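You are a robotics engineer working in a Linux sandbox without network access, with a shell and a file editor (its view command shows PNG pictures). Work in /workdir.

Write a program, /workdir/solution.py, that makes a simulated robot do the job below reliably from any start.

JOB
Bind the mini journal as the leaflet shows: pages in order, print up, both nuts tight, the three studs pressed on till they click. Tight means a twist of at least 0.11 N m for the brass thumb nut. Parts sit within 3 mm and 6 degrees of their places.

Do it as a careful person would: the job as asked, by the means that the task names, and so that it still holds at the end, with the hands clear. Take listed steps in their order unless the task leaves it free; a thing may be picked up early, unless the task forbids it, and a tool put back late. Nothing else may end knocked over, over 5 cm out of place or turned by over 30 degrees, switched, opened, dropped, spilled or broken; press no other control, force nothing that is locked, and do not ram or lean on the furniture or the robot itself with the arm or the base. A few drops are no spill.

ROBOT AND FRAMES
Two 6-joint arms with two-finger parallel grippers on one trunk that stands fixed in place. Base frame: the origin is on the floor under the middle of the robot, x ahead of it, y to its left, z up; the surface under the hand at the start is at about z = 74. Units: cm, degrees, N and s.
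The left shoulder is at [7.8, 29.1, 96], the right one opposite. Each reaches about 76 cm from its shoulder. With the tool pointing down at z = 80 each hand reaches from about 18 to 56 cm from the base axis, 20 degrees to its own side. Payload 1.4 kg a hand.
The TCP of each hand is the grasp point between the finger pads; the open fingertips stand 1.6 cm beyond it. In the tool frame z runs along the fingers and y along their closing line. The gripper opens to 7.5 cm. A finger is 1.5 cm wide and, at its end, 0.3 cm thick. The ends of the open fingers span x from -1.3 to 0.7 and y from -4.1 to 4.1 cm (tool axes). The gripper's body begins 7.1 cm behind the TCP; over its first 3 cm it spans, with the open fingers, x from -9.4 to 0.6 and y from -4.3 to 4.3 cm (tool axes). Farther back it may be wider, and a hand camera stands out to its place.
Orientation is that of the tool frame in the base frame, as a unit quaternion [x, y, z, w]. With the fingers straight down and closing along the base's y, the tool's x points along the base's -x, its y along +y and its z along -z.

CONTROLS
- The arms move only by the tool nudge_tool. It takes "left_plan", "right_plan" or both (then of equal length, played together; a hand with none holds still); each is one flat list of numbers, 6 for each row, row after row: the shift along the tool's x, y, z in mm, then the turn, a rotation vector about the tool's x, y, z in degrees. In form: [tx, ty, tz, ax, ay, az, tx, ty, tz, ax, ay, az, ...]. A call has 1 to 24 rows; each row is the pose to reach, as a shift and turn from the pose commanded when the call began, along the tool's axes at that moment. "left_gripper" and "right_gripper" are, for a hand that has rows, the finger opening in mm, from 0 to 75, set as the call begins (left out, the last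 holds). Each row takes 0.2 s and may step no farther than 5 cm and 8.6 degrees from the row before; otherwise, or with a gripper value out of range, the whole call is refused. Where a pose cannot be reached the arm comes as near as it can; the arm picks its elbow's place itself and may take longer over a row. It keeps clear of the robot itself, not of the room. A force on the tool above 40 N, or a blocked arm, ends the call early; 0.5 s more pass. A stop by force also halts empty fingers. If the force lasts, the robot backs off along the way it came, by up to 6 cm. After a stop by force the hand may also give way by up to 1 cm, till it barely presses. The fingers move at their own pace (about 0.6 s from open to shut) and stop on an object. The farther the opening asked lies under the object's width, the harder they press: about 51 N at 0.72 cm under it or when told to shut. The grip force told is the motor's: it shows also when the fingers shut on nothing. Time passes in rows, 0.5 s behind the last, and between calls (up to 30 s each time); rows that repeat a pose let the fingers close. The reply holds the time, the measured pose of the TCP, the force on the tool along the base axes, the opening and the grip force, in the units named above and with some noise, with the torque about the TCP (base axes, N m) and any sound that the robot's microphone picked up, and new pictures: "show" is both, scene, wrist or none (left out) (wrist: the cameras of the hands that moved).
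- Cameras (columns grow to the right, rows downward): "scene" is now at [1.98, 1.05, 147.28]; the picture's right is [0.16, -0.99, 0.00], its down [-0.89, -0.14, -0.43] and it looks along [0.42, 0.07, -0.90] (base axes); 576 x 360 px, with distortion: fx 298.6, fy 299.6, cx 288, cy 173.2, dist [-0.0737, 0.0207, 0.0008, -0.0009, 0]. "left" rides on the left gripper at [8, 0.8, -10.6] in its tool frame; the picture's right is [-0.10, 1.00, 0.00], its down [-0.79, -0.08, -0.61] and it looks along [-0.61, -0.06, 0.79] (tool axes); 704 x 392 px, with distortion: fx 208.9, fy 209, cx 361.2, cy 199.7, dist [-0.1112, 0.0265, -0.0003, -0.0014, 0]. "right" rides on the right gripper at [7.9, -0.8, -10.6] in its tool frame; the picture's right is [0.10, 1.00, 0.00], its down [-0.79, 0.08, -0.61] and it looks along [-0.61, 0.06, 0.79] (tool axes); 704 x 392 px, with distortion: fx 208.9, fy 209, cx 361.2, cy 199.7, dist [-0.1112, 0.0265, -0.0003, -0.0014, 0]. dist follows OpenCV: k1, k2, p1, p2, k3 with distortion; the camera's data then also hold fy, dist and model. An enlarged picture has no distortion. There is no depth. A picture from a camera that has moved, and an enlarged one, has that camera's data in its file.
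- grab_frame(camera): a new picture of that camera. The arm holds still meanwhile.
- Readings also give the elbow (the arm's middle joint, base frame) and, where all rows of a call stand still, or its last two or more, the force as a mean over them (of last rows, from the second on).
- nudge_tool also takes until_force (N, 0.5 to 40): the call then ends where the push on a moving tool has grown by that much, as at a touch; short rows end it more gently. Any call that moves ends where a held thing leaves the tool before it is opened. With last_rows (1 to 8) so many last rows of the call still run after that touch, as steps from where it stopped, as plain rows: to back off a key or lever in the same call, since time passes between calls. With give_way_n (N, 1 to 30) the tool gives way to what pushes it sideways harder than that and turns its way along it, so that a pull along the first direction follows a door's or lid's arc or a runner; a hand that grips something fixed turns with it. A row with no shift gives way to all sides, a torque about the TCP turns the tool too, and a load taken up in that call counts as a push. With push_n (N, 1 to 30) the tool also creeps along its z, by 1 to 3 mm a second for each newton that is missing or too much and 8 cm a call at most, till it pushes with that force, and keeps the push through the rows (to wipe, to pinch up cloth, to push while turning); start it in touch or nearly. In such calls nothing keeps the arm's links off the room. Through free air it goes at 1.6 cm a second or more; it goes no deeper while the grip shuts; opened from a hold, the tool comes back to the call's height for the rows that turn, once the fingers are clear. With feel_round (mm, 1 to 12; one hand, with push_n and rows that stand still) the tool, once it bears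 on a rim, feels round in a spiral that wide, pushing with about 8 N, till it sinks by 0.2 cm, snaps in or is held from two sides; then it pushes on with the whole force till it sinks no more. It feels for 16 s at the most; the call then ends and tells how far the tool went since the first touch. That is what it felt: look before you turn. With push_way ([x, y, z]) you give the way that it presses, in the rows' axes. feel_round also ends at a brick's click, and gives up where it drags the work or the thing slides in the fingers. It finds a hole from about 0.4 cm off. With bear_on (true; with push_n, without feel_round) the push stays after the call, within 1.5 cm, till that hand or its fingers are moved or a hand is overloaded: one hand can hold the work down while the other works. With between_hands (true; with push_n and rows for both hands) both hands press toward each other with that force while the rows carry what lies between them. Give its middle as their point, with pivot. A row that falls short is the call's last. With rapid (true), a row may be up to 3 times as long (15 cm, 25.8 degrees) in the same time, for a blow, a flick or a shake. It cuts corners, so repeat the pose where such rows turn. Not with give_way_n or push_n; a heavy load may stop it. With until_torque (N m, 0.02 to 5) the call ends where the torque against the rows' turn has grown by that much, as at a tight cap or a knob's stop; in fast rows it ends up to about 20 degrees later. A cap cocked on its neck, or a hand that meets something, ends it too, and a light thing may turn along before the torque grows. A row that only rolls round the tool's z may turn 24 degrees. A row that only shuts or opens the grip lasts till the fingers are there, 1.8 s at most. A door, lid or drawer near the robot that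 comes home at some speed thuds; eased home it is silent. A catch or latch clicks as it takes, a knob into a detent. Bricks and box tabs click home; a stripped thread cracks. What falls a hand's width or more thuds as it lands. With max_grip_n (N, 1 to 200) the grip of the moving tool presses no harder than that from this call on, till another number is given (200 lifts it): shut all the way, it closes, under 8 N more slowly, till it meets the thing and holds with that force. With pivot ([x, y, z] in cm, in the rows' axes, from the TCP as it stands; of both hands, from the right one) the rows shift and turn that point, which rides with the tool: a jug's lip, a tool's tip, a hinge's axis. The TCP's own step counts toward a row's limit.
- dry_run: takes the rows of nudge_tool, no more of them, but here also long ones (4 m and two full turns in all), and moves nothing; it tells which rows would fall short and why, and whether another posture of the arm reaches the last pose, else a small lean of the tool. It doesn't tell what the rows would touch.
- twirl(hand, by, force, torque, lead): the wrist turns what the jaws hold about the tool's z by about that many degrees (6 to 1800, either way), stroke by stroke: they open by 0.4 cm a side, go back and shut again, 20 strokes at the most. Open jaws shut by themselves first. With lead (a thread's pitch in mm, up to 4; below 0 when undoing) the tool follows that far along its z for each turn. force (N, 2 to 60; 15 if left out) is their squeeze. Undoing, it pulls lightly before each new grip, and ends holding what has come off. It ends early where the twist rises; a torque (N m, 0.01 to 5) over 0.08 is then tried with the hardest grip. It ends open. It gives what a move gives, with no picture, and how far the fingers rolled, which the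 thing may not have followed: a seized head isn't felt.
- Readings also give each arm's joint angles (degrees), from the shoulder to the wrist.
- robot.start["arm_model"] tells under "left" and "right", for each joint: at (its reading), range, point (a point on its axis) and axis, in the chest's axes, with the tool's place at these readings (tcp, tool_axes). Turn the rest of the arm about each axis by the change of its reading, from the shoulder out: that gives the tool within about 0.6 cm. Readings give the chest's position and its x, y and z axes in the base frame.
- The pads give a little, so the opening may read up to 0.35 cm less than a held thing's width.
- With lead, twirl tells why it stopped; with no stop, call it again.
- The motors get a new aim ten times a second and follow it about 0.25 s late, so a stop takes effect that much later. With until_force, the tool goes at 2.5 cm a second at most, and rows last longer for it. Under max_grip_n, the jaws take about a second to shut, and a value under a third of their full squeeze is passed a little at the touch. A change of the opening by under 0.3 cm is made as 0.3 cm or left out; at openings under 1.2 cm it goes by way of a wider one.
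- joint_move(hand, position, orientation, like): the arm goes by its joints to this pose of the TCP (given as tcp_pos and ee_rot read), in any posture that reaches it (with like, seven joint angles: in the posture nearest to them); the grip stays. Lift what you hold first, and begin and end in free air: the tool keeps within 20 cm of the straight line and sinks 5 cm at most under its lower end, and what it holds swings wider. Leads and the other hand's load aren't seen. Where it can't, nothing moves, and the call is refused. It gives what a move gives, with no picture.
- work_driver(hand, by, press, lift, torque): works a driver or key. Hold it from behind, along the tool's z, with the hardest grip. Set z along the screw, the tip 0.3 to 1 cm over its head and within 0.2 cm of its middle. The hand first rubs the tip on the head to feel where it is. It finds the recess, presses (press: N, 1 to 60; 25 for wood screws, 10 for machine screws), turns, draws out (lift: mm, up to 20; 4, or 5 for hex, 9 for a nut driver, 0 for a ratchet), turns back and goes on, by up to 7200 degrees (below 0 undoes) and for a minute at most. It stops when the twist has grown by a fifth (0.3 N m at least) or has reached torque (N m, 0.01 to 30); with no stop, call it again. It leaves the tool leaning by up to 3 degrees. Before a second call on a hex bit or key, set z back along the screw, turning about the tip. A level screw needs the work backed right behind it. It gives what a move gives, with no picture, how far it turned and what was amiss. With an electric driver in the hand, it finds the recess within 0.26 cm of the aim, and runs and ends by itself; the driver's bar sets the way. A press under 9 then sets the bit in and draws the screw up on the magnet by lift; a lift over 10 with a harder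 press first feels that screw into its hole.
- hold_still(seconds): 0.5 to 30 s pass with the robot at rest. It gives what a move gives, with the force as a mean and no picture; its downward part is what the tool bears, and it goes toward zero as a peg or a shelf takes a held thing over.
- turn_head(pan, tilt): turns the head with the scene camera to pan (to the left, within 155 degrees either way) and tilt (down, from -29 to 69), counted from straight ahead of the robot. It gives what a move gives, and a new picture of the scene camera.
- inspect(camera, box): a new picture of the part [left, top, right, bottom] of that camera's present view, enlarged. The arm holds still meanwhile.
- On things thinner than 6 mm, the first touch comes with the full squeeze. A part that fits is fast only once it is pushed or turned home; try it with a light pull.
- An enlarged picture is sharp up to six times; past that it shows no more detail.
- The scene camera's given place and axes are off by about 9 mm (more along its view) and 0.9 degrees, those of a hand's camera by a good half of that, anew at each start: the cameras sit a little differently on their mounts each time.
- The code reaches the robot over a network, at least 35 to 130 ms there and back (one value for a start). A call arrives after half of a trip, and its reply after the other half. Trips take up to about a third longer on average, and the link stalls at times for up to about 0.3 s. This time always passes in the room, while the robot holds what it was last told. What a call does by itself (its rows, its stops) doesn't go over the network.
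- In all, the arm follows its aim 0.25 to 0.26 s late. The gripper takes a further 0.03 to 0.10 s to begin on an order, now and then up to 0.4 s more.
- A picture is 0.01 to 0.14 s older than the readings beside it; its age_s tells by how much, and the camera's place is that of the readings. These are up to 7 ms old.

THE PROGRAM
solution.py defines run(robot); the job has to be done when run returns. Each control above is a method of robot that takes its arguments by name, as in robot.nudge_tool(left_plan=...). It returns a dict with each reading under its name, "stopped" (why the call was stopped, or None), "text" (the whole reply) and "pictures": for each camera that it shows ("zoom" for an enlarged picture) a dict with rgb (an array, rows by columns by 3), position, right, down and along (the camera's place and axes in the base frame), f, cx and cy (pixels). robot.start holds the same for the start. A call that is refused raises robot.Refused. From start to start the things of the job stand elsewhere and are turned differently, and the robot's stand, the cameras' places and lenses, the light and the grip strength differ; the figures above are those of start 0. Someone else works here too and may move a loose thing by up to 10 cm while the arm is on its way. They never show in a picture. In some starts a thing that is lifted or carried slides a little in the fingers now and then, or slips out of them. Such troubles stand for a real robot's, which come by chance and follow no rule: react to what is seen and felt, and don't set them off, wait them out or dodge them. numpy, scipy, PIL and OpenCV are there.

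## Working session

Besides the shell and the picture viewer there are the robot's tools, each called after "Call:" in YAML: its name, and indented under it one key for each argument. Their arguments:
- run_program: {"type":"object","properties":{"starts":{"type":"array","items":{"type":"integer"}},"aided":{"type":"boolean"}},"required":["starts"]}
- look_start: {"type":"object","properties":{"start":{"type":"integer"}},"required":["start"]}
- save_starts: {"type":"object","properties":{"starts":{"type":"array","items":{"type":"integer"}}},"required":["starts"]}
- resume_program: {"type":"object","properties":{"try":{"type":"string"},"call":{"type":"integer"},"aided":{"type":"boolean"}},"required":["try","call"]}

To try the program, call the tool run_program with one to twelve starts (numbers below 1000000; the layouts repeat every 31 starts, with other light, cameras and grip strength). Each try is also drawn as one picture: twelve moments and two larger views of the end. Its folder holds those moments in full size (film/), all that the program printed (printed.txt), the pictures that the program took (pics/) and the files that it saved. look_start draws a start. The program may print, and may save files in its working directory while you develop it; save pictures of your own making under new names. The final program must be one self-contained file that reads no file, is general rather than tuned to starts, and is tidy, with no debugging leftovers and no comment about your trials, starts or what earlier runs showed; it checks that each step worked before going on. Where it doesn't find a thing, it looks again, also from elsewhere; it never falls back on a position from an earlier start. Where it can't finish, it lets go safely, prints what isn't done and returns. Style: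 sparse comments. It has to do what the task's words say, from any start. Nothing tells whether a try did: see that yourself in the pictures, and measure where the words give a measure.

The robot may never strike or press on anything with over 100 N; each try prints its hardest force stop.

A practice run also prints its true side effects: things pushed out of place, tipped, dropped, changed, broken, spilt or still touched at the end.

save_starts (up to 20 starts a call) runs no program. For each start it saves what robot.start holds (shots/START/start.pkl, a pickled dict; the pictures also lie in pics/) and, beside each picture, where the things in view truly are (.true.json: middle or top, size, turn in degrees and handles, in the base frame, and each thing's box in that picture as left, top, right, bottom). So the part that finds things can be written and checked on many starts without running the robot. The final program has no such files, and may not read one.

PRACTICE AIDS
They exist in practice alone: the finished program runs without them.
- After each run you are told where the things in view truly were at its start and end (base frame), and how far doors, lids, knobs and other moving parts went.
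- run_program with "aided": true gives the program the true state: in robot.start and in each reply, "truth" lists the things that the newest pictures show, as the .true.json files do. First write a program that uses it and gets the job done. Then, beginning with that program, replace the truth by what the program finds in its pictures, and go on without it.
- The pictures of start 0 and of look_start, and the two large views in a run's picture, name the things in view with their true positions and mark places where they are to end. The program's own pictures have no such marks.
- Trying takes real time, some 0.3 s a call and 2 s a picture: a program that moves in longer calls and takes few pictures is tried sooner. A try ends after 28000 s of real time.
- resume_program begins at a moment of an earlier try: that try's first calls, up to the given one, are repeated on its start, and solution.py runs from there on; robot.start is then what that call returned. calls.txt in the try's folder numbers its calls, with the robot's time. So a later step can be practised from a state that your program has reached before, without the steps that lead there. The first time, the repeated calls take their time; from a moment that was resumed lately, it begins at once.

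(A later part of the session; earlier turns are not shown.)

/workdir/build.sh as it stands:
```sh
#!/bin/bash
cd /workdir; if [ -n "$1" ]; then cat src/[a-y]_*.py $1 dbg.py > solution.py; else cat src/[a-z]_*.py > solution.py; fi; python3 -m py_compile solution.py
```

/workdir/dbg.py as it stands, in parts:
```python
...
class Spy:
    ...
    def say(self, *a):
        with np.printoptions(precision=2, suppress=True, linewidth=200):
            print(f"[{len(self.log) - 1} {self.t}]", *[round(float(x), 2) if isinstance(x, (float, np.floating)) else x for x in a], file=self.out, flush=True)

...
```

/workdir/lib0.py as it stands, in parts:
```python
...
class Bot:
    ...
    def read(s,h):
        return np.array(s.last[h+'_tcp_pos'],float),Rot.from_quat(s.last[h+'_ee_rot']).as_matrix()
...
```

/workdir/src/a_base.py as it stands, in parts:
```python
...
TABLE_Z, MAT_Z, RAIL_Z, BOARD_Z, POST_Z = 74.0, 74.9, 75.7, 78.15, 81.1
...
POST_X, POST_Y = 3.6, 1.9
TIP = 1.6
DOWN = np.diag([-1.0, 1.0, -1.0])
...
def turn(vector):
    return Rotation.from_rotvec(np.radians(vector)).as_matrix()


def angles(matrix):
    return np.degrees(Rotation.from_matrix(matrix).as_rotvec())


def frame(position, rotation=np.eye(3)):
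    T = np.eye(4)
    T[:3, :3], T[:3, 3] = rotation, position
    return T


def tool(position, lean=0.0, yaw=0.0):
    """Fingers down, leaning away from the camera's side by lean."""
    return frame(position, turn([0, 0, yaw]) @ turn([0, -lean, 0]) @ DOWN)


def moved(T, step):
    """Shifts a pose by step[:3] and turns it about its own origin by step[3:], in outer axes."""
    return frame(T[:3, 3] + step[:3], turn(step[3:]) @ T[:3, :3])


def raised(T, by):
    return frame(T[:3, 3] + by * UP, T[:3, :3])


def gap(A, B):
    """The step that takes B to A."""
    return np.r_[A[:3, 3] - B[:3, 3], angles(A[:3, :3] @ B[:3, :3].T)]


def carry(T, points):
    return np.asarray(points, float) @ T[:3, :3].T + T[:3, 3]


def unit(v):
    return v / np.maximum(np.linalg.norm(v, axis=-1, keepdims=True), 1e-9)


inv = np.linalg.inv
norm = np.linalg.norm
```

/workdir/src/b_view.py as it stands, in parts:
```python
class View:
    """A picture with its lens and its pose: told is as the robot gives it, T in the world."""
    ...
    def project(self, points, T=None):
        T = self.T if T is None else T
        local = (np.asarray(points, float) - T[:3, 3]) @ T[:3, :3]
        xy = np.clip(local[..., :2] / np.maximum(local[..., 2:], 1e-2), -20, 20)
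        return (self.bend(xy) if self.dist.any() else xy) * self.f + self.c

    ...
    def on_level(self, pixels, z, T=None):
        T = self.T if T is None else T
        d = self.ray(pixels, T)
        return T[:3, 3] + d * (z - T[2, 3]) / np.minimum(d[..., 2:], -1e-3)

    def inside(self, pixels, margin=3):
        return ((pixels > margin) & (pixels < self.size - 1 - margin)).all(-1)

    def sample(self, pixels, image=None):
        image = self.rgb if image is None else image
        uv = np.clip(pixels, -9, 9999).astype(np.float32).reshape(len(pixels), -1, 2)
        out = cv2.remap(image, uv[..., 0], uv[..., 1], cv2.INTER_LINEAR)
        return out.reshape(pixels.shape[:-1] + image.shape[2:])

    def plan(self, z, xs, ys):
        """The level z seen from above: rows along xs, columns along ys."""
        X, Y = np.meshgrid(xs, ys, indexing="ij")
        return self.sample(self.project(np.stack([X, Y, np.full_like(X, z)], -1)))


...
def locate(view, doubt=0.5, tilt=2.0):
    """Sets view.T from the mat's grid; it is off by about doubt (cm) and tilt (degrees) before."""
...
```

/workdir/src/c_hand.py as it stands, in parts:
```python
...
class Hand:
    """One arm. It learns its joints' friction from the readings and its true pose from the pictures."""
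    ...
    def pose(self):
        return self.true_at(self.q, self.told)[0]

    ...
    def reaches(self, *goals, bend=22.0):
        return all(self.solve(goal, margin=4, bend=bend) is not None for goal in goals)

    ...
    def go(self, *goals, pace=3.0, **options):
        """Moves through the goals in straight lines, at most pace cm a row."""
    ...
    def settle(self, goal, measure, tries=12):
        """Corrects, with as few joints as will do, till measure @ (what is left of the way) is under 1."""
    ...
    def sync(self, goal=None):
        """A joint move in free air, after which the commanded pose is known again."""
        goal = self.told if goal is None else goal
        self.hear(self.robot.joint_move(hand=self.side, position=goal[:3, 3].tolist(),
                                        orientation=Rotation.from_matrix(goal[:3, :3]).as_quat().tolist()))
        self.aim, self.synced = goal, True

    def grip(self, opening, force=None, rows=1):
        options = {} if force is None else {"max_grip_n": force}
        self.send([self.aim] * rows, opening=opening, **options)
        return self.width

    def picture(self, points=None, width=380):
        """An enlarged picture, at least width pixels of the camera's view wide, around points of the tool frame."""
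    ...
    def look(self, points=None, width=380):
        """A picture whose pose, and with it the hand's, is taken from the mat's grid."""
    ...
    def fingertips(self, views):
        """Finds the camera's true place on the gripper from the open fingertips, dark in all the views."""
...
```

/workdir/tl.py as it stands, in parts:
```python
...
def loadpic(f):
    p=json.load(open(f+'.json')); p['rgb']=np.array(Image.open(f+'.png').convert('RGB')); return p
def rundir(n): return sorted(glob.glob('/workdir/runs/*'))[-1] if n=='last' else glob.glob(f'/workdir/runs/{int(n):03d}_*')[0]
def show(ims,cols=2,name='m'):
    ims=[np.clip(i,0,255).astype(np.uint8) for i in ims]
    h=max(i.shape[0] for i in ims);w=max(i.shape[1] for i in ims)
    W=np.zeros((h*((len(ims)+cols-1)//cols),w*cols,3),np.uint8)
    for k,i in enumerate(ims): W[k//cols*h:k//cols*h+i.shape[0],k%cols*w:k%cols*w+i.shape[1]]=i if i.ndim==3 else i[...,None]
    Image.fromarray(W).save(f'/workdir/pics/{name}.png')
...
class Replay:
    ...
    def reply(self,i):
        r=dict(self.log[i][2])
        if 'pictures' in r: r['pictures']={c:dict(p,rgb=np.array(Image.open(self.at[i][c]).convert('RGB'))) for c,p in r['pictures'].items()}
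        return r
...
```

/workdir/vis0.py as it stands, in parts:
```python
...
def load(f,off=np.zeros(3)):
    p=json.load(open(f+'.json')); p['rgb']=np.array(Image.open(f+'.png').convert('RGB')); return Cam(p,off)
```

View /workdir/pics/m2.png

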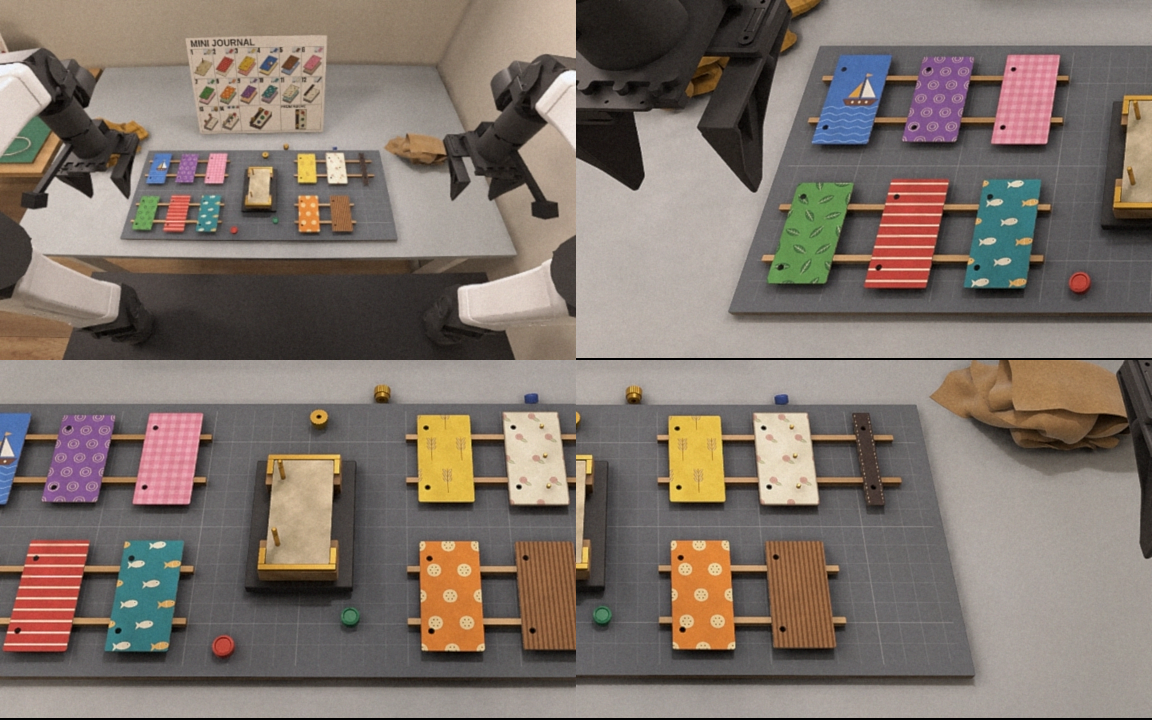

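View /workdir/pics/m.png

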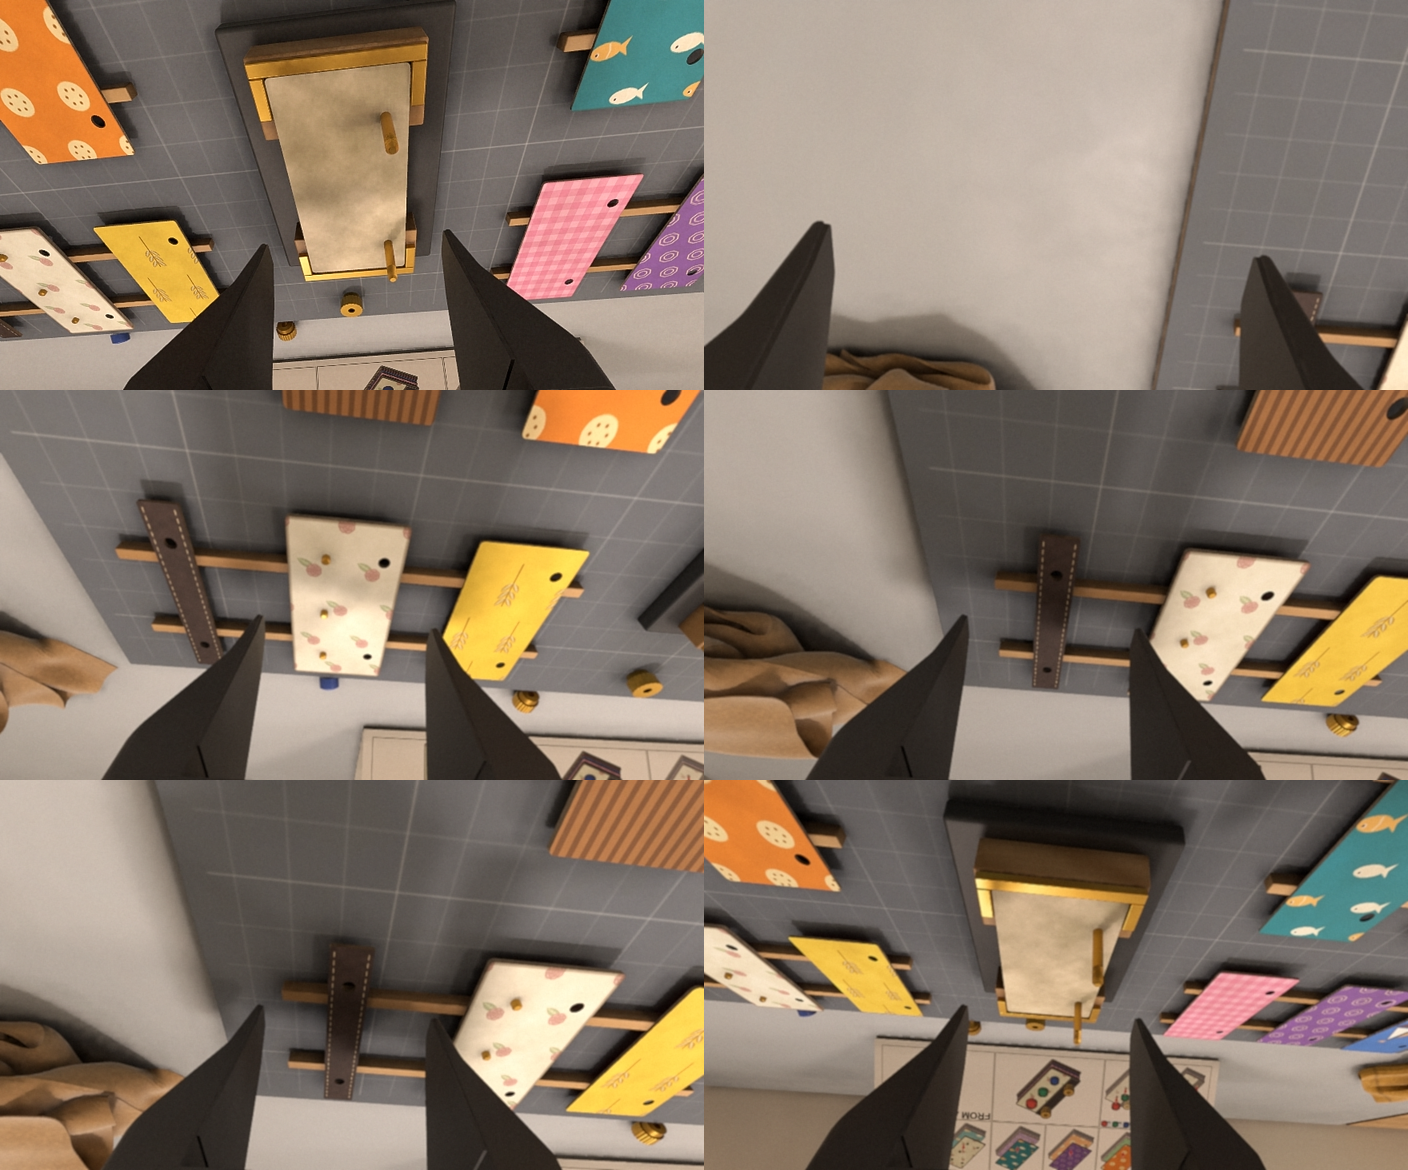

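```bash
cd /workdir; cat > t10.py <<'E'
from tl import *
o=np.array([42.5,8.5,0])
S={'red':(-7.5,23,5.6,11),'yellow':(7.5,-14,5.4,10.4),'blue':(7.5,32,5.6,11),'brown':(-7.5,-23,5.5,10.6),'pink':(7.5,14,5.6,11),'green':(-7.5,32,5.4,10.2),'orange':(-7.5,-14,5.6,10.8),'purple':(7.5,23,5.4,10.4),'teal':(-7.5,14,5.6,11),'cover':(7.5,-23,5.8,11.2),'strip':(7.5,-31.5,1.8,11.2)}
out={k:[] for k in S}
for run,ns in ((15,(4,5,6,14,16,19,26,28,31,33)),(14,(8,10,15,17,24))):
  for n in ns:
    v=View(loadpic(f'{rundir(run)}/pics/{n:03d}_zoom')); v.T=frame(-o)@v.told
    try: locate(v,1.2,2.5)
    except Trouble as e: print(n,e); continue
    if n<7: print(n,v.support,gap(v.T,frame(-o)@v.told),v.grey)
    for k,(x,y,w,l) in S.items():
        p=v.plan(75.9,x+np.linspace(-.42,.42,20)*l,y+np.linspace(-.3,.3,10)*w).reshape(-1,3)
        if (p.max(1)<20).mean()>.05 or (k!='strip' and (p.max(1)<60).mean()>.1): continue
        out[k].append(np.log((np.median(p,0)+8)/(v.grey+8)))
for k,a in out.items():
    a=np.array(a); print(k,len(a),np.median(a,0),np.exp(np.median(a,0)),'chroma spread',np.abs((a-a.mean(1,keepdims=True))-np.median(a-a.mean(1,keepdims=True),0)).max(0),'light',a.mean(1).min().round(2),a.mean(1).max().round(2))
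E
python3 t10.py; python3 - <<'E'
import json,glob
t=json.load(open(glob.glob('/workdir/shots/1/pics/*scene.true.json')[0])); t=t['things'] if isinstance(t,dict) else t
for x in t: print({k:v for k,v in x.items() if k in('name','size','centre','handles','top')})
E
```

```text
4 61 [ 0.66 -0.08 -1.6   0.23 -0.05  0.19] [99.3  97.04 97.49]
5 117 [ 0.55 -0.04 -1.7   0.21 -0.15  0.17] [99.24 96.61 97.16]
6 96 [ 0.62 -0.18 -1.62  0.32 -0.09  0.18] [105.66 102.85 103.23]
red 5 [ 0.57 -0.3  -0.45] [1.76 0.74 0.64] chroma spread [0.02 0.01 0.02] light -0.19 -0.02
yellow 8 [ 0.72  0.59 -0.28] [2.06 1.8  0.76] chroma spread [0.08 0.02 0.1 ] light 0.21 0.41
blue 4 [-0.18  0.15  0.53] [0.83 1.17 1.69] chroma spread [0.01 0.   0.01] light 0.15 0.17
brown 5 [ 0.32 -0.01 -0.42] [1.37 0.99 0.66] chroma spread [0.03 0.   0.03] light -0.28 -0.0
pink 8 [0.72 0.35 0.43] [2.06 1.42 1.54] chroma spread [0.04 0.02 0.02] light 0.45 0.57
green 3 [ 0.01  0.38 -0.17] [1.01 1.46 0.84] chroma spread [0.01 0.01 0.  ] light 0.03 0.09
orange 5 [ 0.69  0.23 -0.53] [2.   1.26 0.59] chroma spread [0.06 0.01 0.06] light -0.15 0.16
purple 4 [ 0.24 -0.12  0.32] [1.27 0.89 1.38] chroma spread [0.   0.01 0.01] light 0.11 0.19
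teal 5 [-0.47  0.21  0.24] [0.62 1.24 1.27] chroma spread [0.02 0.01 0.01] light -0.04 0.01
cover 5 [0.73 0.69 0.57] [2.08 2.   1.77] chroma spread [0.01 0.01 0.01] light 0.6 0.71
strip 6 [-0.38 -0.56 -0.66] [0.68 0.57 0.52] chroma spread [0.04 0.03 0.02] light -1.01 -0.5
{'name': 'red page', 'centre': [35.0, 31.5, 75.8], 'size': [5.6, 11.0, 0.2]}
{'name': 'yellow page', 'centre': [50.0, -5.4, 75.8], 'size': [5.4, 10.4, 0.2]}
{'name': 'blue page', 'centre': [50.0, 40.5, 75.8], 'size': [5.6, 11.0, 0.2]}
{'name': 'brown page', 'centre': [35.0, -14.5, 75.8], 'size': [5.5, 10.6, 0.3]}
{'name': 'pink page', 'centre': [50.0, 22.5, 75.8], 'size': [5.6, 11.0, 0.2]}
{'name': 'green page', 'centre': [35.0, 40.6, 75.8], 'size': [5.4, 10.2, 0.2]}
{'name': 'orange page', 'centre': [35.0, -5.5, 75.8], 'size': [5.6, 10.8, 0.2]}
{'name': 'purple page', 'centre': [50.0, 31.6, 75.8], 'size': [5.4, 10.4, 0.2]}
{'name': 'teal page', 'centre': [35.0, 22.5, 75.8], 'size': [5.6, 11.0, 0.2]}
{'name': 'rose-printed cover', 'centre': [50.0, -14.5, 76.0], 'size': [5.8, 11.2, 0.6]}
{'name': 'dark spine strip', 'centre': [50.0, -23.0, 75.8], 'size': [1.8, 11.2, 0.2]}
{'name': 'red cover stud', 'centre': [31.5, 1.6, 75.3], 'size': [1.9, 1.9, 0.9]}
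{'name': 'blue cover stud', 'centre': [26.6, -17.6, 74.4], 'size': [1.5, 1.5, 0.9]}
{'name': 'brass thumb nut', 'centre': [48.4, 0.4, 75.6], 'size': [1.8, 1.8, 1.4]}
{'name': 'brass thumb nut', 'centre': [56.7, 7.8, 75.6], 'size': [1.8, 1.8, 1.4]}
{'name': 'journal back board', 'centre': [42.5, 8.5, 79.5], 'size': [5.8, 11.2, 3.2]}
```

```bash
cd /workdir; cat > src/d_sheets.py <<'E'


def tones(rgb, grey):
    return np.log((rgb + 8) / (grey + 8))


def likeness(tone, colour):
    """How well tones match a colour, from 0 to 1, with allowance for shade."""
    light, off = tone.mean(-1) - colour.mean(), tone - colour
    hue = norm(off - light[..., None], axis=-1) / (0.05 + 0.25 * norm(colour - colour.mean()))
    return np.exp(-0.5 * hue ** 2 - 0.5 * (light / np.where(light < 0, 0.55, 0.25)) ** 2)


class Sheet:
    """A page, the cover or the strip. Its frame lies in the middle of its top, y toward the spine."""

    def __init__(self, name, width, length, thickness, colour):
        self.name, self.width, self.length, self.thickness = name, width, length, thickness
        self.colour = np.array(colour)
        self.holes = np.array([[x, width / 2 - 0.9, 0] for x in (-POST_X, POST_X)])
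        self.corners = np.array([[x * length / 2, y * width / 2, 0] for x in (-1, 1) for y in (-1, 1)])
        xs = np.linspace(0.4 - length / 2, length / 2 - 0.4, 30)
        ys = np.linspace(0.35 - width / 2, width / 2 - 0.35, int(3 * width) + 2)
        ring = np.array([[np.cos(a), np.sin(a), 0] for a in np.arange(16) * np.pi / 8])
        edges = [(np.array([[x, s * width / 2, 0] for x in xs]), np.tile([0, s, 0], (len(xs), 1))) for s in (-1, 1)]
        edges += [(np.array([[s * length / 2, y, 0] for y in ys]), np.tile([s, 0, 0], (len(ys), 1))) for s in (-1, 1)]
        edges += [(hole + 0.3 * ring, -ring) for hole in self.holes]
        self.points, self.normals = (np.vstack(a) for a in zip(*edges))
        self.edge = np.concatenate([[i] * len(e[0]) for i, e in enumerate(edges)])
        self.face = np.array([[x, y, 0] for x in 0.9 * xs for y in np.linspace(-0.3, 0.3, 5) * width])
        self.T = None

    def seat(self, level):
        """Its pose on the posts, its top at level."""
        return frame([0, POST_Y - self.holes[0, 1], level])

    def search(self, view, T, spread):
        """Tries poses scattered about T for the one whose outline best frames the sheet's colour."""
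        like = cv2.GaussianBlur(likeness(tones(view.rgb, view.grey), self.colour).astype(np.float32), (0, 0), 1.5)
        random, mean, spread = np.random.default_rng(0), np.zeros(6), np.array(spread, float)
        for reach in (0.6, 0.45, 0.3, 0.2, 0.14):
            steps = mean + spread * random.standard_normal((500, 6))
            depth = np.where(self.edge < 4, reach, min(reach, 0.25))[:, None]
            local = np.vstack([self.points - depth * self.normals, self.points + depth * self.normals]) @ T[:3, :3].T
            points = np.einsum("nij,kj->nki", turn(steps[:, 3:]), local) + T[:3, 3] + steps[:, None, :3]
            inner, outer = np.split(view.sample(view.project(points), like), 2, axis=1)
            best = steps[np.argsort((outer - inner).mean(1))[:25]]
            mean, spread = best.mean(0), 0.15 * spread + best.std(0)
        return moved(T, best[0])

    def edge_marks(self, view, T, colour, span):
        points, normals = carry(T, self.points), self.normals @ T[:3, :3].T
        uv = view.project(points)
        along = unit(view.project(points + 0.02 * np.cross(T[:3, 2], normals)) - uv)
        out = along[:, ::-1] * [1, -1]
        out *= np.sign((out * (view.project(points + 0.02 * normals) - uv)).sum(1, keepdims=True))
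        k = np.arange(-2 * span - 6, 2 * span + 7) / 2
        pixels = uv[:, None, None] + k[:, None, None] * out[:, None, None] + np.array([[-1.5], [0], [1.5]]) * along[:, None, None]
        profile = view.sample(pixels).mean(2)
        like = likeness(tones(profile, view.grey), colour)
        rise = norm(profile[:, 8:-4] - profile[:, 4:-8], axis=2) / view.grey.mean()
        score = np.sqrt(rise) * like[:, :-12] * (1.02 - like[:, 12:]) * np.exp(-0.5 * (k[6:-6] / span) ** 2)
        score = score[:, 1:-1] * (rise[:, 1:-1] >= rise[:, :-2]) * (rise[:, 1:-1] > rise[:, 2:])
        rows, i = np.arange(len(uv)), score.argmax(1)
        before, peak, after = rise[rows, i], rise[rows, i + 1], rise[rows, i + 2]
        offset = k[i + 7] + 0.25 * (before - after) / np.minimum(before - 2 * peak + after, -1e-9)
        weight = np.minimum(score[rows, i] / 0.25, 1) * (score[rows, i] > 0.04) * view.inside(uv, span + 4)
        return uv + (offset * (weight > 0))[:, None] * out, out, weight

    def fit(self, view, prior, sigma, start=None):
        """The sheet's pose from its outline and holes, or None where the picture doesn't bear it out."""
        T, colour = prior if start is None else start, self.colour
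        for span, noise in ((9, 2.5), (5, 1.0), (3, 0.5)):
            seen = np.median(tones(view.sample(view.project(carry(T, self.face))), view.grey), 0).reshape(3)
            colour = seen if likeness(seen, self.colour) > 0.3 else colour
            marks, out, weight = self.edge_marks(view, T, colour, span)

            def misses(step):
                points = self.points + np.where(self.edge < 4, step[6], step[7])[:, None] * self.normals
                return ((view.project(carry(moved(T, step[:6]), points)) - marks) * out).sum(1)

            def errors(step):
                e = misses(step) / noise
                return np.r_[0.7 * weight * np.sign(e) * np.sqrt(np.log1p(e * e)),
                             gap(moved(T, step[:6]), prior) / sigma, step[6:] / [0.005, 0.02]]

            step = least_squares(errors, np.zeros(8), method="lm", max_nfev=200).x
            good = (np.abs(misses(step)) < 1.3) & (weight > 0)
            T = moved(T, step[:6])
        self.shares = share = np.array([good[self.edge == i].mean() for i in range(6)])
        self.debug = marks, weight, good
        return T if share[:2].mean() > 0.3 and np.sort(share[2:])[-2:].mean() > 0.4 and share[4:].max() > 0.3 else None


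def binding_order():
    """As the leaflet shows; the colours are logarithms against the mat's grey."""
    return [Sheet("red page", 5.6, 11.0, 0.2, (0.57, -0.30, -0.45)),
            Sheet("yellow page", 5.4, 10.4, 0.2, (0.72, 0.59, -0.28)),
            Sheet("blue page", 5.6, 11.0, 0.2, (-0.18, 0.15, 0.53)),
            Sheet("brown page", 5.5, 10.6, 0.3, (0.32, -0.01, -0.42)),
            Sheet("pink page", 5.6, 11.0, 0.2, (0.72, 0.35, 0.43)),
            Sheet("green page", 5.4, 10.2, 0.2, (0.01, 0.38, -0.17)),
            Sheet("orange page", 5.6, 10.8, 0.2, (0.69, 0.23, -0.53)),
            Sheet("purple page", 5.4, 10.4, 0.2, (0.24, -0.12, 0.32)),
            Sheet("teal page", 5.6, 11.0, 0.2, (-0.47, 0.21, 0.24)),
            Sheet("cover", 5.8, 11.2, 0.2, (0.73, 0.69, 0.57)),
            Sheet("spine strip", 1.8, 11.2, 0.2, (-0.38, -0.56, -0.66))]
E
cat >> tl.py <<'E'
def draw_sheet(v,s,T,im=None):
    im=np.ascontiguousarray(v.rgb.copy()) if im is None else im
    m,w,g=s.debug
    for p,a,b in zip(m,w,g):
        if a>0 and v.inside(p): cv2.circle(im,(int(p[0]*16),int(p[1]*16)),20,(0,255,0) if b else (255,0,255),-1,cv2.LINE_AA,4)
    return im
SLOT={'red':(-7.5,23),'yellow':(7.5,-14),'blue':(7.5,32),'brown':(-7.5,-23),'pink':(7.5,14),'green':(-7.5,32),'orange':(-7.5,-14),'purple':(7.5,23),'teal':(-7.5,14),'cover':(7.5,-23),'spine':(7.5,-31.5)}
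E
cat > t11.py <<'E'
from tl import *
o=np.array([42.5,8.5,0]); ims=[]
for run,ns in ((15,(5,16,19,28,31,33,35)),(14,(24,47))):
  for n in ns:
    v=View(loadpic(f'{rundir(run)}/pics/{n:03d}_zoom')); v.T=frame(-o)@v.told
    locate(v,1.2,2.5); im=v.rgb.copy()
    for s in binding_order():
        T=frame([*SLOT[s.name.split()[0]],RAIL_Z+s.thickness])
        if not v.inside(v.project(carry(T,s.corners))).all(): continue
        t=time.time()
        T0=moved(T,np.array([.6,-.5,0,0,0,4]))
        S=s.search(v,T0,[.7,.7,0,0,0,5]); t1=time.time()
        F=s.fit(v,T0,[1,1,.3,2,2,8],S)
        print(n,s.name,None if F is None else gap(F,T),s.shares,'search',gap(S,T)[[0,1,5]],round(t1-t,2),round(time.time()-t1,2))
        draw_sheet(v,s,F,im)
    ims.append(im)
show(ims[1:7])
E
python3 t11.py
```

```text
5 yellow page [-0.32  0.13  0.45 -0.08 -0.09 -0.08] [1. 1. 1. 1. 1. 1.] search [-0.04  0.1   0.01] 0.08 0.03
5 pink page [-0.07 -0.02  0.05  0.5   0.06  0.04] [1. 1. 1. 1. 1. 1.] search [0.01 0.01 0.04] 0.08 0.03
5 orange page [ 0.03  0.04 -0.12  1.1  -0.59  0.02] [0.93 0.93 1.   0.83 1.   1.  ] search [-0.02  0.05 -0.23] 0.08 0.04
5 purple page [-0.22 -0.06  0.26  1.11 -0.17  0.04] [0.97 1.   1.   1.   1.   1.  ] search [-0.02  0.06  0.03] 0.08 0.03
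5 teal page [-0.    0.   -0.04  0.42  0.22  0.08] [0.77 0.77 0.56 0.61 1.   0.69] search [-0.02  0.01  0.08] 0.08 0.03
5 cover [ 0.22 -0.05 -0.3   0.67  0.1   0.04] [0.9 1.  1.  1.  1.  1. ] search [ 0.08 -0.01  0.11] 0.08 0.03
16 blue page [ 0.02  0.04 -0.07  0.77 -0.06 -0.1 ] [0.7 1.  1.  0.5 1.  1. ] search [ 0.    0.01 -0.  ] 0.08 0.03
16 pink page [ 0.    0.04 -0.02  0.04  0.12 -0.  ] [1.   0.63 1.   0.28 1.   0.  ] search [-0.01  0.04 -0.03] 0.08 0.03
16 purple page [-0.08  0.1   0.11  0.07  0.35  0.06] [1.   0.97 1.   1.   0.94 1.  ] search [ 0.    0.09 -0.02] 0.08 0.04
19 yellow page [-0.12  0.22  0.1  -0.41  0.27 -0.25] [1.   0.73 1.   0.39 1.   0.  ] search [-0.03  0.12 -0.45] 0.08 0.05
19 pink page [ 0.02  0.02 -0.05  0.19  0.03  0.05] [0.87 1.   1.   0.67 1.   1.  ] search [-0.01  0.01  0.13] 0.08 0.03
28 brown page [-0.    0.05 -0.01  0.07 -0.5  -0.01] [0.8 1.  1.  1.  1.  1. ] search [-0.01  0.05  0.11] 0.07 0.05
28 orange page [ 0.01  0.04 -0.03 -0.35 -0.34 -0.14] [0.87 0.8  0.89 0.39 0.88 1.  ] search [-0.01  0.02 -0.04] 0.08 0.03
31 yellow page [-0.11 -0.01  0.1   0.87  0.44  0.3 ] [0.67 1.   1.   0.44 1.   1.  ] search [-0.03  0.06  0.26] 0.08 0.03
31 cover [ 0.18 -0.01 -0.17  0.59 -0.54  0.25] [0.93 0.83 1.   1.   1.   0.88] search [ 0.13 -0.    0.43] 0.08 0.05
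31 spine strip [ 0.05  0.1  -0.07  0.89 -0.29  0.17] [0.97 0.9  0.86 0.43 0.5  0.75] search [-0.03  0.1   0.08] 0.07 0.04
33 cover [ 0.11  0.06 -0.06 -0.43 -0.48 -0.21] [0.5  0.93 1.   0.16 1.   1.  ] search [0.07 0.09 0.2 ] 0.09 0.07
33 spine strip [ 0.13  0.06 -0.13  0.28 -0.39  0.67] [0.83 0.8  0.29 1.   0.81 0.88] search [-0.03  0.02 -0.18] 0.08 0.09
35 cover [ 0.11  0.04 -0.03 -0.44 -0.54 -0.38] [0.43 0.9  1.   0.   1.   1.  ] search [0.05 0.14 0.85] 0.09 0.06
35 spine strip [-0.1   0.02  0.06 -0.09 -0.84 -0.1 ] [0.6  0.57 1.   1.   0.56 0.25] search [-0.04  0.04  0.16] 0.07 0.06
24 red page [ 0.01  0.02 -0.01  0.22  0.16  0.01] [0.8  0.77 1.   1.   0.75 0.62] search [0.01 0.02 0.07] 0.09 0.03
24 green page [ 0.    0.1  -0.    0.15  0.02 -0.01] [0.77 0.93 1.   0.61 1.   1.  ] search [0.02 0.11 0.07] 0.08 0.03
24 teal page [ 0.01  0.04 -0.03  0.08  0.19 -0.02] [0.83 0.5  0.94 0.33 1.   0.5 ] search [ 0.    0.03 -0.01] 0.07 0.03
47 red page [0.01 0.03 0.   0.19 0.06 0.11] [0.77 0.73 1.   1.   0.75 0.81] search [0.04 0.03 0.09] 0.08 0.04
```

View /workdir/pics/m.png

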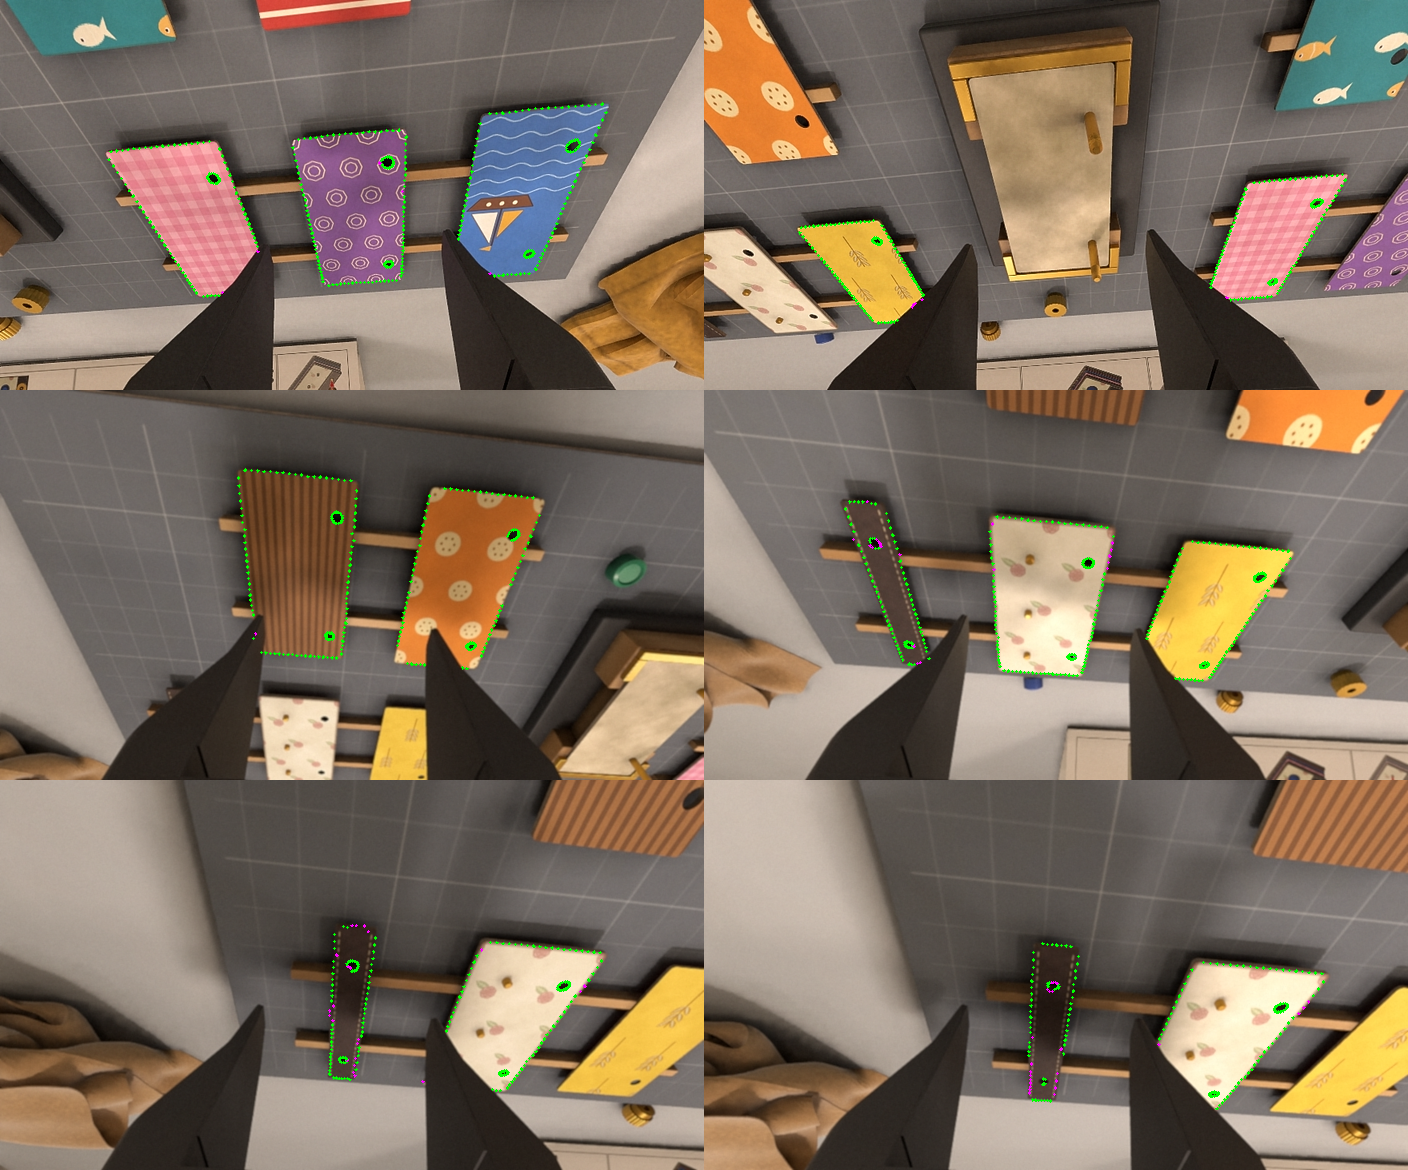

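```bash
cd /workdir; cat > t12.py <<'E'
from tl import *
import collections
o=np.array([42.5,8.5,0]); res=collections.defaultdict(list)
for run,ns in ((15,(4,5,6,14,16,19,26,28,31,33,35)),(14,(8,10,15,17,24,26,47,49))):
  for n in ns:
    v=View(loadpic(f'{rundir(run)}/pics/{n:03d}_zoom')); v.T=frame(-o)@v.told
    try: locate(v,1.2,2.5)
    except Trouble: continue
    for s in binding_order():
        T=frame([*SLOT[s.name.split()[0]],RAIL_Z+s.thickness])
        if not v.inside(v.project(carry(T,s.corners))).all(): continue
        F=s.fit(v,T,[1,1,.3,2,2,8])
        if F is None or s.shares.min()<.4: continue
        m,w,g=s.debug
        P=v.on_level(m,T[2,3])-T[:3,3]
        e=[np.median(P[g&(s.edge==i)][:,1 if i<2 else 0]) for i in range(4)]
        H=[]
        for i in (4,5):
            Q=P[g&(s.edge==i)][:,:2]; c=least_squares(lambda p:norm(Q-p[:2],axis=1)-p[2],[*Q.mean(0),.3]).x; H.append(c)
        res[s.name].append([n if run==15 else -n,e[1]-e[0],e[3]-e[2],(e[0]+e[1])/2,(e[2]+e[3])/2,H[1][0]-H[0][0],(H[0][1]+H[1][1])/2,(H[0][0]+H[1][0])/2,e[1]-(H[0][1]+H[1][1])/2,H[0][2]])
print('w l cy cx spacing holey holex spine-hole r')
for k,a in res.items():
    a=np.array(a); print(k,len(a),np.median(a,0)[1:],'head',a[(a[:,0]>0)&(a[:,0]<7)].mean(0)[1:])
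E
python3 t12.py
```

```text
w l cy cx spacing holey holex spine-hole r
blue page 4 [ 5.61 10.99 -0.02 -0.04  7.2   1.91 -0.    0.88  0.28] head [ 5.64 10.98 -0.02 -0.04  7.19  1.9  -0.03  0.9   0.25]
pink page 7 [ 5.63 11.01 -0.   -0.03  7.19  1.91 -0.02  0.9   0.26] head [ 5.63 11.01  0.   -0.03  7.19  1.91 -0.02  0.9   0.24]
green page 3 [ 5.41 10.21  0.09  0.    7.19  1.9   0.    0.89  0.3 ] head [ 5.45 10.23  0.07 -0.02  7.2   1.9  -0.    0.89  0.26]
purple page 3 [ 5.49 10.46  0.06 -0.04  7.2   1.9  -0.03  0.9   0.24] head [ 5.49 10.47  0.06 -0.04  7.2   1.9  -0.03  0.9   0.24]
teal page 3 [ 5.6  10.98 -0.01 -0.02  7.18  1.91 -0.    0.89  0.25] head [ 5.61 11.   -0.01 -0.03  7.18  1.91 -0.    0.89  0.25]
yellow page 7 [ 5.48 10.45  0.09 -0.03  7.19  1.92 -0.02  0.91  0.25] head [ 5.48 10.5   0.09 -0.02  7.2   1.93 -0.01  0.9   0.23]
orange page 4 [ 5.58 10.84  0.05  0.    7.19  1.93  0.01  0.91  0.26] head [ 5.58 10.86  0.05 -0.01  7.19  1.93  0.    0.91  0.25]
cover 3 [ 5.75 11.15  0.01  0.02  7.2   1.93  0.06  0.96  0.24] head [ 5.75 11.14  0.02  0.01  7.2   1.92  0.05  0.96  0.23]
brown page 4 [ 5.58 10.64  0.09  0.01  7.2   1.94  0.02  0.94  0.26] head [ 5.55 10.65  0.05 -0.02  7.2   1.93  0.02  0.9   0.24]
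spine strip 3 [ 1.77 11.21  0.09 -0.01  7.2   0.06  0.01  0.97  0.26] head [ 1.64 11.21  0.03  0.01  7.18  0.06 -0.02  0.79  0.22]
red page 4 [ 5.59 10.97  0.02 -0.    7.18  1.92 -0.    0.89  0.29] head [nan nan nan nan nan nan nan nan nan]/workdir/t12.py:23: RuntimeWarning: Mean of empty slice.
  a=np.array(a); print(k,len(a),np.median(a,0)[1:],'head',a[(a[:,0]>0)&(a[:,0]<7)].mean(0)[1:])
numpy/_core/_methods.py:136: RuntimeWarning: invalid value encountered in divide
  ret = um.true_divide(
```

```bash
cd /workdir; python3 - <<'E'
s=open('src/d_sheets.py').read()
s=s.replace('def __init__(self, name, width, length, thickness, colour):','def __init__(self, name, width, length, thickness, colour, margin=0.9):').replace('width / 2 - 0.9, 0]','width / 2 - margin, 0]')
s=s.replace('"yellow page", 5.4, 10.4','"yellow page", 5.45, 10.44').replace('"purple page", 5.4, 10.4','"purple page", 5.46, 10.45').replace('"orange page", 5.6, 10.8','"orange page", 5.56, 10.83').replace('"brown page", 5.5, 10.6','"brown page", 5.53, 10.63').replace('"cover", 5.8, 11.2, 0.2, (0.73, 0.69, 0.57)','"cover", 5.75, 11.15, 0.2, (0.73, 0.69, 0.57), margin=0.97').replace('[0.005, 0.02]','[0.012, 0.03]')
open('src/d_sheets.py','w').write(s)
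s=open('src/a_base.py').read()
s=s.replace('''def unit(v):''','''def gauge(points, tolerance, about):
    """Rows that turn a step about a point into the shifts of other points, in tolerances."""
    rows = [np.c_[np.eye(3), np.radians(np.cross(np.eye(3), p - about)).T] for p in np.atleast_2d(points)]
    return np.vstack([r / np.asarray(tolerance)[:, None] for r in rows])


def unit(v):''')
open('src/a_base.py','w').write(s)
E
cat > e3.py <<'E'
SLOT={'red':(-7.5,23),'yellow':(7.5,-14),'blue':(7.5,32),'brown':(-7.5,-23),'pink':(7.5,14),'green':(-7.5,32),'orange':(-7.5,-14),'purple':(7.5,23),'teal':(-7.5,14),'cover':(7.5,-23),'spine':(7.5,-31.5)}
REACH = 1.72


def lowest(T):
    return carry(T, [[0.6, 0, REACH], [-0.6, 0, REACH]])[:, 2].min()


def sheet_grip(sheet, lean, offset, depth):
    G = tool([0, 0, 0], lean)
    corner = carry(G, [0.6 if lean > 0 else -0.6, 0, REACH])
    return frame([offset - carry(G, [0, 0, REACH])[0], 0, -sheet.thickness - depth - corner[2]], G[:3, :3])


def see(h, sheet, T, sigma):
    v = h.look(carry(inv(h.pose) @ T, sheet.corners * 1.25))
    return v


def main(robot):
    L, R = Hand(robot, "left"), Hand(robot, "right")
    t = [x for x in robot.start["truth"] if x["name"] == "teal page"][0]["centre"]
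    o = np.array([t[0] + 7.5, t[1] - 14, 0])
    for h, s in ((L, 1), (R, -1)):
        h.world = frame(-o)
        h.park = h.world @ tool([28, 36 * s, 100])
        h.sync(tool([28, 36 * s, 100]))
    for h, s in ((L, 1), (R, -1)):
        tips = [[0.6, y, TIP] for y in (-4.8, 4.8)]
        views = [h.picture(tips, 100)]
        h.go(tool([-10, 14 * s, 92], 15))
        views.append(h.picture(tips, 100))
        h.fingertips(views)
        h.go(tool([-9, 6 * s, 86]))
        h.look()
        h.go(tool([-11, 4 * s, 78]))
        h.look()
        h.go(tool([-11, 4 * s, 76.2]), pace=0.7)
        h.look()
        say("touch", h.side, h.pose[2, 3] - MAT_Z, angles(h.pose[:3, :3] @ DOWN), h.reply[h.side + "_contact_force"], h.mount[:3, 3] - h.told_mount[:3, 3])
        h.go(tool([-11, 4 * s, 86]), h.park)
    level, last = BOARD_Z, None
    for sheet in binding_order():
        sheet.T = frame([*SLOT[sheet.name.split()[0]], RAIL_Z + sheet.thickness])
        seat = sheet.seat(level + sheet.thickness)
        options = sorted((lean / 10 - 0.5 * off, lean, off, i) for lean in range(0, 45, 5) for off in (0, -1.5, -3) for i in (0, 1))
        for _, lean, off, i in options:
            h = (L, R)[i]
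            G = sheet_grip(sheet, lean, off, 0.3)
            if h.reaches(sheet.T @ G, seat @ G, raised(sheet.T @ G, 8), raised(seat @ G, 5)):
                break
        say("==", sheet.name, h.side, lean, off)
        if last is not None and last is not h:
            last.go(raised(last.pose, 5), last.park)
        last = h
        h.go(raised(sheet.T @ G, 8), raised(sheet.T @ G, 2.5), opening=sheet.width + 1.9)
        frame_points = lambda T: carry(inv(h.pose) @ T, sheet.corners * 1.2)
        v = h.look(frame_points(sheet.T))
        sheet.T = sheet.fit(v, sheet.T, [0.5, 0.5, 0.02, 0.1, 0.1, 3])
        h.go(sheet.T @ G, pace=1.5)
        h.look(frame_points(sheet.T))
        e = gap(sheet.T @ G, h.pose)
        ok = h.settle(sheet.T @ G, np.diag(1 / np.array([0.5, 0.25, 0.12, 1.2, 2, 1.5])))
        w = h.grip(0, 12)
        v = h.look(frame_points(sheet.T))
        T = sheet.fit(v, sheet.T, [0.3, 0.3, 0.05, 0.5, 0.5, 2])
        hold = inv(h.pose) @ T
        say("pick", e, ok, w, gap(T, sheet.T), "depth", T[2, 3] - sheet.thickness - lowest(h.pose), sheet.shares)
        hover = sheet.seat(POST_Z + 0.25 + sheet.thickness)
        here = h.pose
        h.go(raised(here, hover[2, 3] + 1.5 - T[2, 3]), raised(hover, 1.5) @ inv(hold))
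        for k in range(8):
            v = h.look(frame_points(h.pose @ hold))
            T = sheet.fit(v, h.pose @ hold, [0.1, 0.1, 0.1, 1, 1, 1])
            slip = gap(T, h.pose @ hold)
            hold = inv(h.pose) @ T
            miss = carry(T, sheet.holes) - carry(hover, sheet.holes)
            say("hover", miss.ravel(), "slip", slip, v.support)
            goal = hover @ inv(hold)
            M = np.vstack([gauge(carry(hover, sheet.holes), [0.09, 0.09, 0.25], goal[:3, 3]), [0, 0, 0, 0.4, 0, 0]])
            if k == 0:
                h.go(goal, pace=0.7)
            elif norm(M @ gap(goal, h.pose)) < 1.15:
                break
            else:
                h.settle(goal, M, 5)
        goal = seat @ inv(hold)
        goal = raised(goal, level + 0.15 - lowest(goal))
        h.go(goal, pace=0.5)
        v = h.look(frame_points(h.pose @ hold))
        T = sheet.fit(v, h.pose @ hold, [0.1, 0.1, 0.2, 1, 3, 1])
        if T is None:
            say("lost", sheet.shares)
            return
        say("down", (carry(T, sheet.holes) - carry(seat, sheet.holes)).ravel(), "slip", gap(T, h.pose @ hold), "tip", lowest(h.pose) - level, h.reply[h.side + "_contact_force"])
        h.grip(sheet.width + 0.9)
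        h.go(raised(h.pose, 4))
        v = h.look(frame_points(seat))
        T = sheet.fit(v, seat, [0.1, 0.1, 0.2, 2, 2, 1])
        say("laid", None if T is None else gap(T, seat), sheet.shares)
        if T is None or abs(T[2, 3] - seat[2, 3]) > 0.3:
            return
        level = T[2, 3]
        say("level", level)
    last.go(raised(last.pose, 5), last.park)
E
./build.sh e3.py
```

```text
(no output)
```

Call:
run_program:
  starts: [17]
  aided: true

```text
start 17: the program ran to its end; ended at 10 s after 12 calls; force stops 0; side effects: jn board is still touched; picture: runs/016_start17/film.png
truly, at the start (base frame, cm): red page middle [35.0, 31.5, 75.8], turned -90.0 degrees; yellow page middle [50.0, -5.4, 75.8], turned -90.0 degrees; blue page middle [50.0, 40.5, 75.8], turned -90.0 degrees; brown page middle [35.0, -14.5, 75.8], turned -90.0 degrees; pink page middle [50.0, 22.5, 75.8], turned -90.0 degrees; green page middle [35.0, 40.6, 75.8], turned -90.0 degrees; orange page middle [35.0, -5.5, 75.8], turned -90.0 degrees; purple page middle [50.0, 31.6, 75.8], turned -90.0 degrees; teal page middle [35.0, 22.5, 75.8], turned -90.0 degrees; rose-printed cover middle [50.0, -14.5, 76.0], turned -90.0 degrees; dark spine strip middle [50.0, -23.0, 75.8], turned -90.0 degrees; red cover stud middle [30.1, 14.9, 75.3], turned 119.0 degrees; green cover stud middle [32.9, 3.7, 75.3], turned -95.0 degrees; brass thumb nut middle [58.7, 1.0, 74.8], turned -92.0 degrees; brass thumb nut middle [54.7, 7.5, 75.6], turned -84.0 degrees; journal back board middle [42.5, 8.5, 79.5], turned -90.0 degrees
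truly, at the end (base frame, cm): red page middle [35.0, 31.5, 75.8], turned -90.0 degrees; yellow page middle [50.0, -5.4, 75.8], turned -90.0 degrees; blue page middle [50.0, 40.5, 75.8], turned -90.0 degrees; brown page middle [35.0, -14.5, 75.8], turned -90.0 degrees; pink page middle [50.0, 22.5, 75.8], turned -90.0 degrees; green page middle [35.0, 40.6, 75.8], turned -90.0 degrees; orange page middle [35.0, -5.5, 75.8], turned -90.0 degrees; purple page middle [50.0, 31.6, 75.8], turned -90.0 degrees; teal page middle [35.0, 22.5, 75.8], turned -90.0 degrees; rose-printed cover middle [50.0, -14.5, 76.0], turned -90.0 degrees; dark spine strip middle [50.0, -23.0, 75.8], turned -90.0 degrees; red cover stud middle [30.1, 14.9, 75.3], turned 119.0 degrees; green cover stud middle [32.9, 3.7, 75.3], turned -95.0 degrees; brass thumb nut middle [58.7, 1.0, 74.8], turned -92.0 degrees; brass thumb nut middle [54.7, 7.5, 75.6], turned -84.0 degrees; journal back board middle [42.5, 8.5, 79.5], turned -90.0 degrees
EXC Refused: row 1 steps farther than a row can; nothing moved
```

```bash
cd /workdir; d=$(ls -d runs/* | tail -1); cat $d/dbg.txt | cut -c1-220 | tr -s ' '
```

```text
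[11 9.9] touch left 2.45 [ 0.48 -0.29 -0.01] [1.1, 1.5, 9.0] [ 0.04 -0.23 -0.52]
[11 9.9] Traceback (most recent call last):
 File "solution.py", line 772, in run
 main(spy)
 ~~~~^^^^^
 File "solution.py", line 669, in main
 h.go(tool([-11, 4 * s, 86]), h.park)
 ~~~~^^^^^^^^^^^^^^^^^^^^^^^^^^^^^^^^
 File "solution.py", line 429, in go
 lead, way = self.follow(path, **options)
 ~~~~~~~~~~~^^^^^^^^^^^^^^^^^
 File "solution.py", line 411, in follow
 self.send(aims, **options)
 ~~~~~~~~~^^^^^^^^^^^^^^^^^
 File "solution.py", line 395, in send
 reply = self.hear(self.robot.nudge_tool(**{self.side + "_plan": plan}, **options))
 ~~~~~~~~~~~~~~~~~~~~~^^^^^^^^^^^^^^^^^^^^^^^^^^^^^^^^^^^^^^^^^^
 File "solution.py", line 748, in call
 r = getattr(self.robot, name)(**k)
 return self._answer()
 ~~~~~~~~~~~~^^
Refused: row 1 steps farther than a row can; nothing moved
```

```bash
cd /workdir; ls runs/016*/pics | grep png | tr '\n' ' '; cat > t9.py <<'E'
from tl import *
exec(open('e3.py').read())
r=Replay(16); say=r.say
ims=[]
old=Hand.fingertips
def ft(self,views):
    old(self,views)
    for v in views:
        im=v.rgb.copy()*1.6
        for T,c in ((self.mount,(0,255,0)),(self.told_mount,(255,0,0))):
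            for p in v.project([[.6,s*(self.width/2+.1),TIP] for s in(-1,1)],T): cv2.circle(im,(int(p[0]),int(p[1])),3,c,1)
        ims.append(im)
Hand.fingertips=ft
oldl=Hand.look
def lk(self,*a):
    v=oldl(self,*a); print(gap(self.pose,self.world@self.told),self.pose[:3,3],v.support); ims.append(v.rgb); return v
Hand.look=lk
try: main(r)
except (Done,Trouble) as e: print(e)
show([ims[0],ims[1],ims[3],ims[4]])
E
python3 t9.py
```

```text
000_left.png 000_right.png 000_scene.png 003_zoom.png 005_zoom.png 008_zoom.png 010_zoom.png 012_zoom.png [ 0.25 -1.07  0.08  2.31  2.47 -0.52] [-8.67  5.13 86.01] 85
[ 0.32 -0.85 -0.01  2.58  2.45 -0.5 ] [-10.7    4.05  77.73] 33
[ 0.35 -0.81  0.08  2.63  2.42 -0.45] [-10.67   4.02  77.35] 32
[11] touch left 2.45 [ 0.48 -0.29 -0.01] [1.1, 1.5, 9.0] [ 0.04 -0.23 -0.52]
end
```

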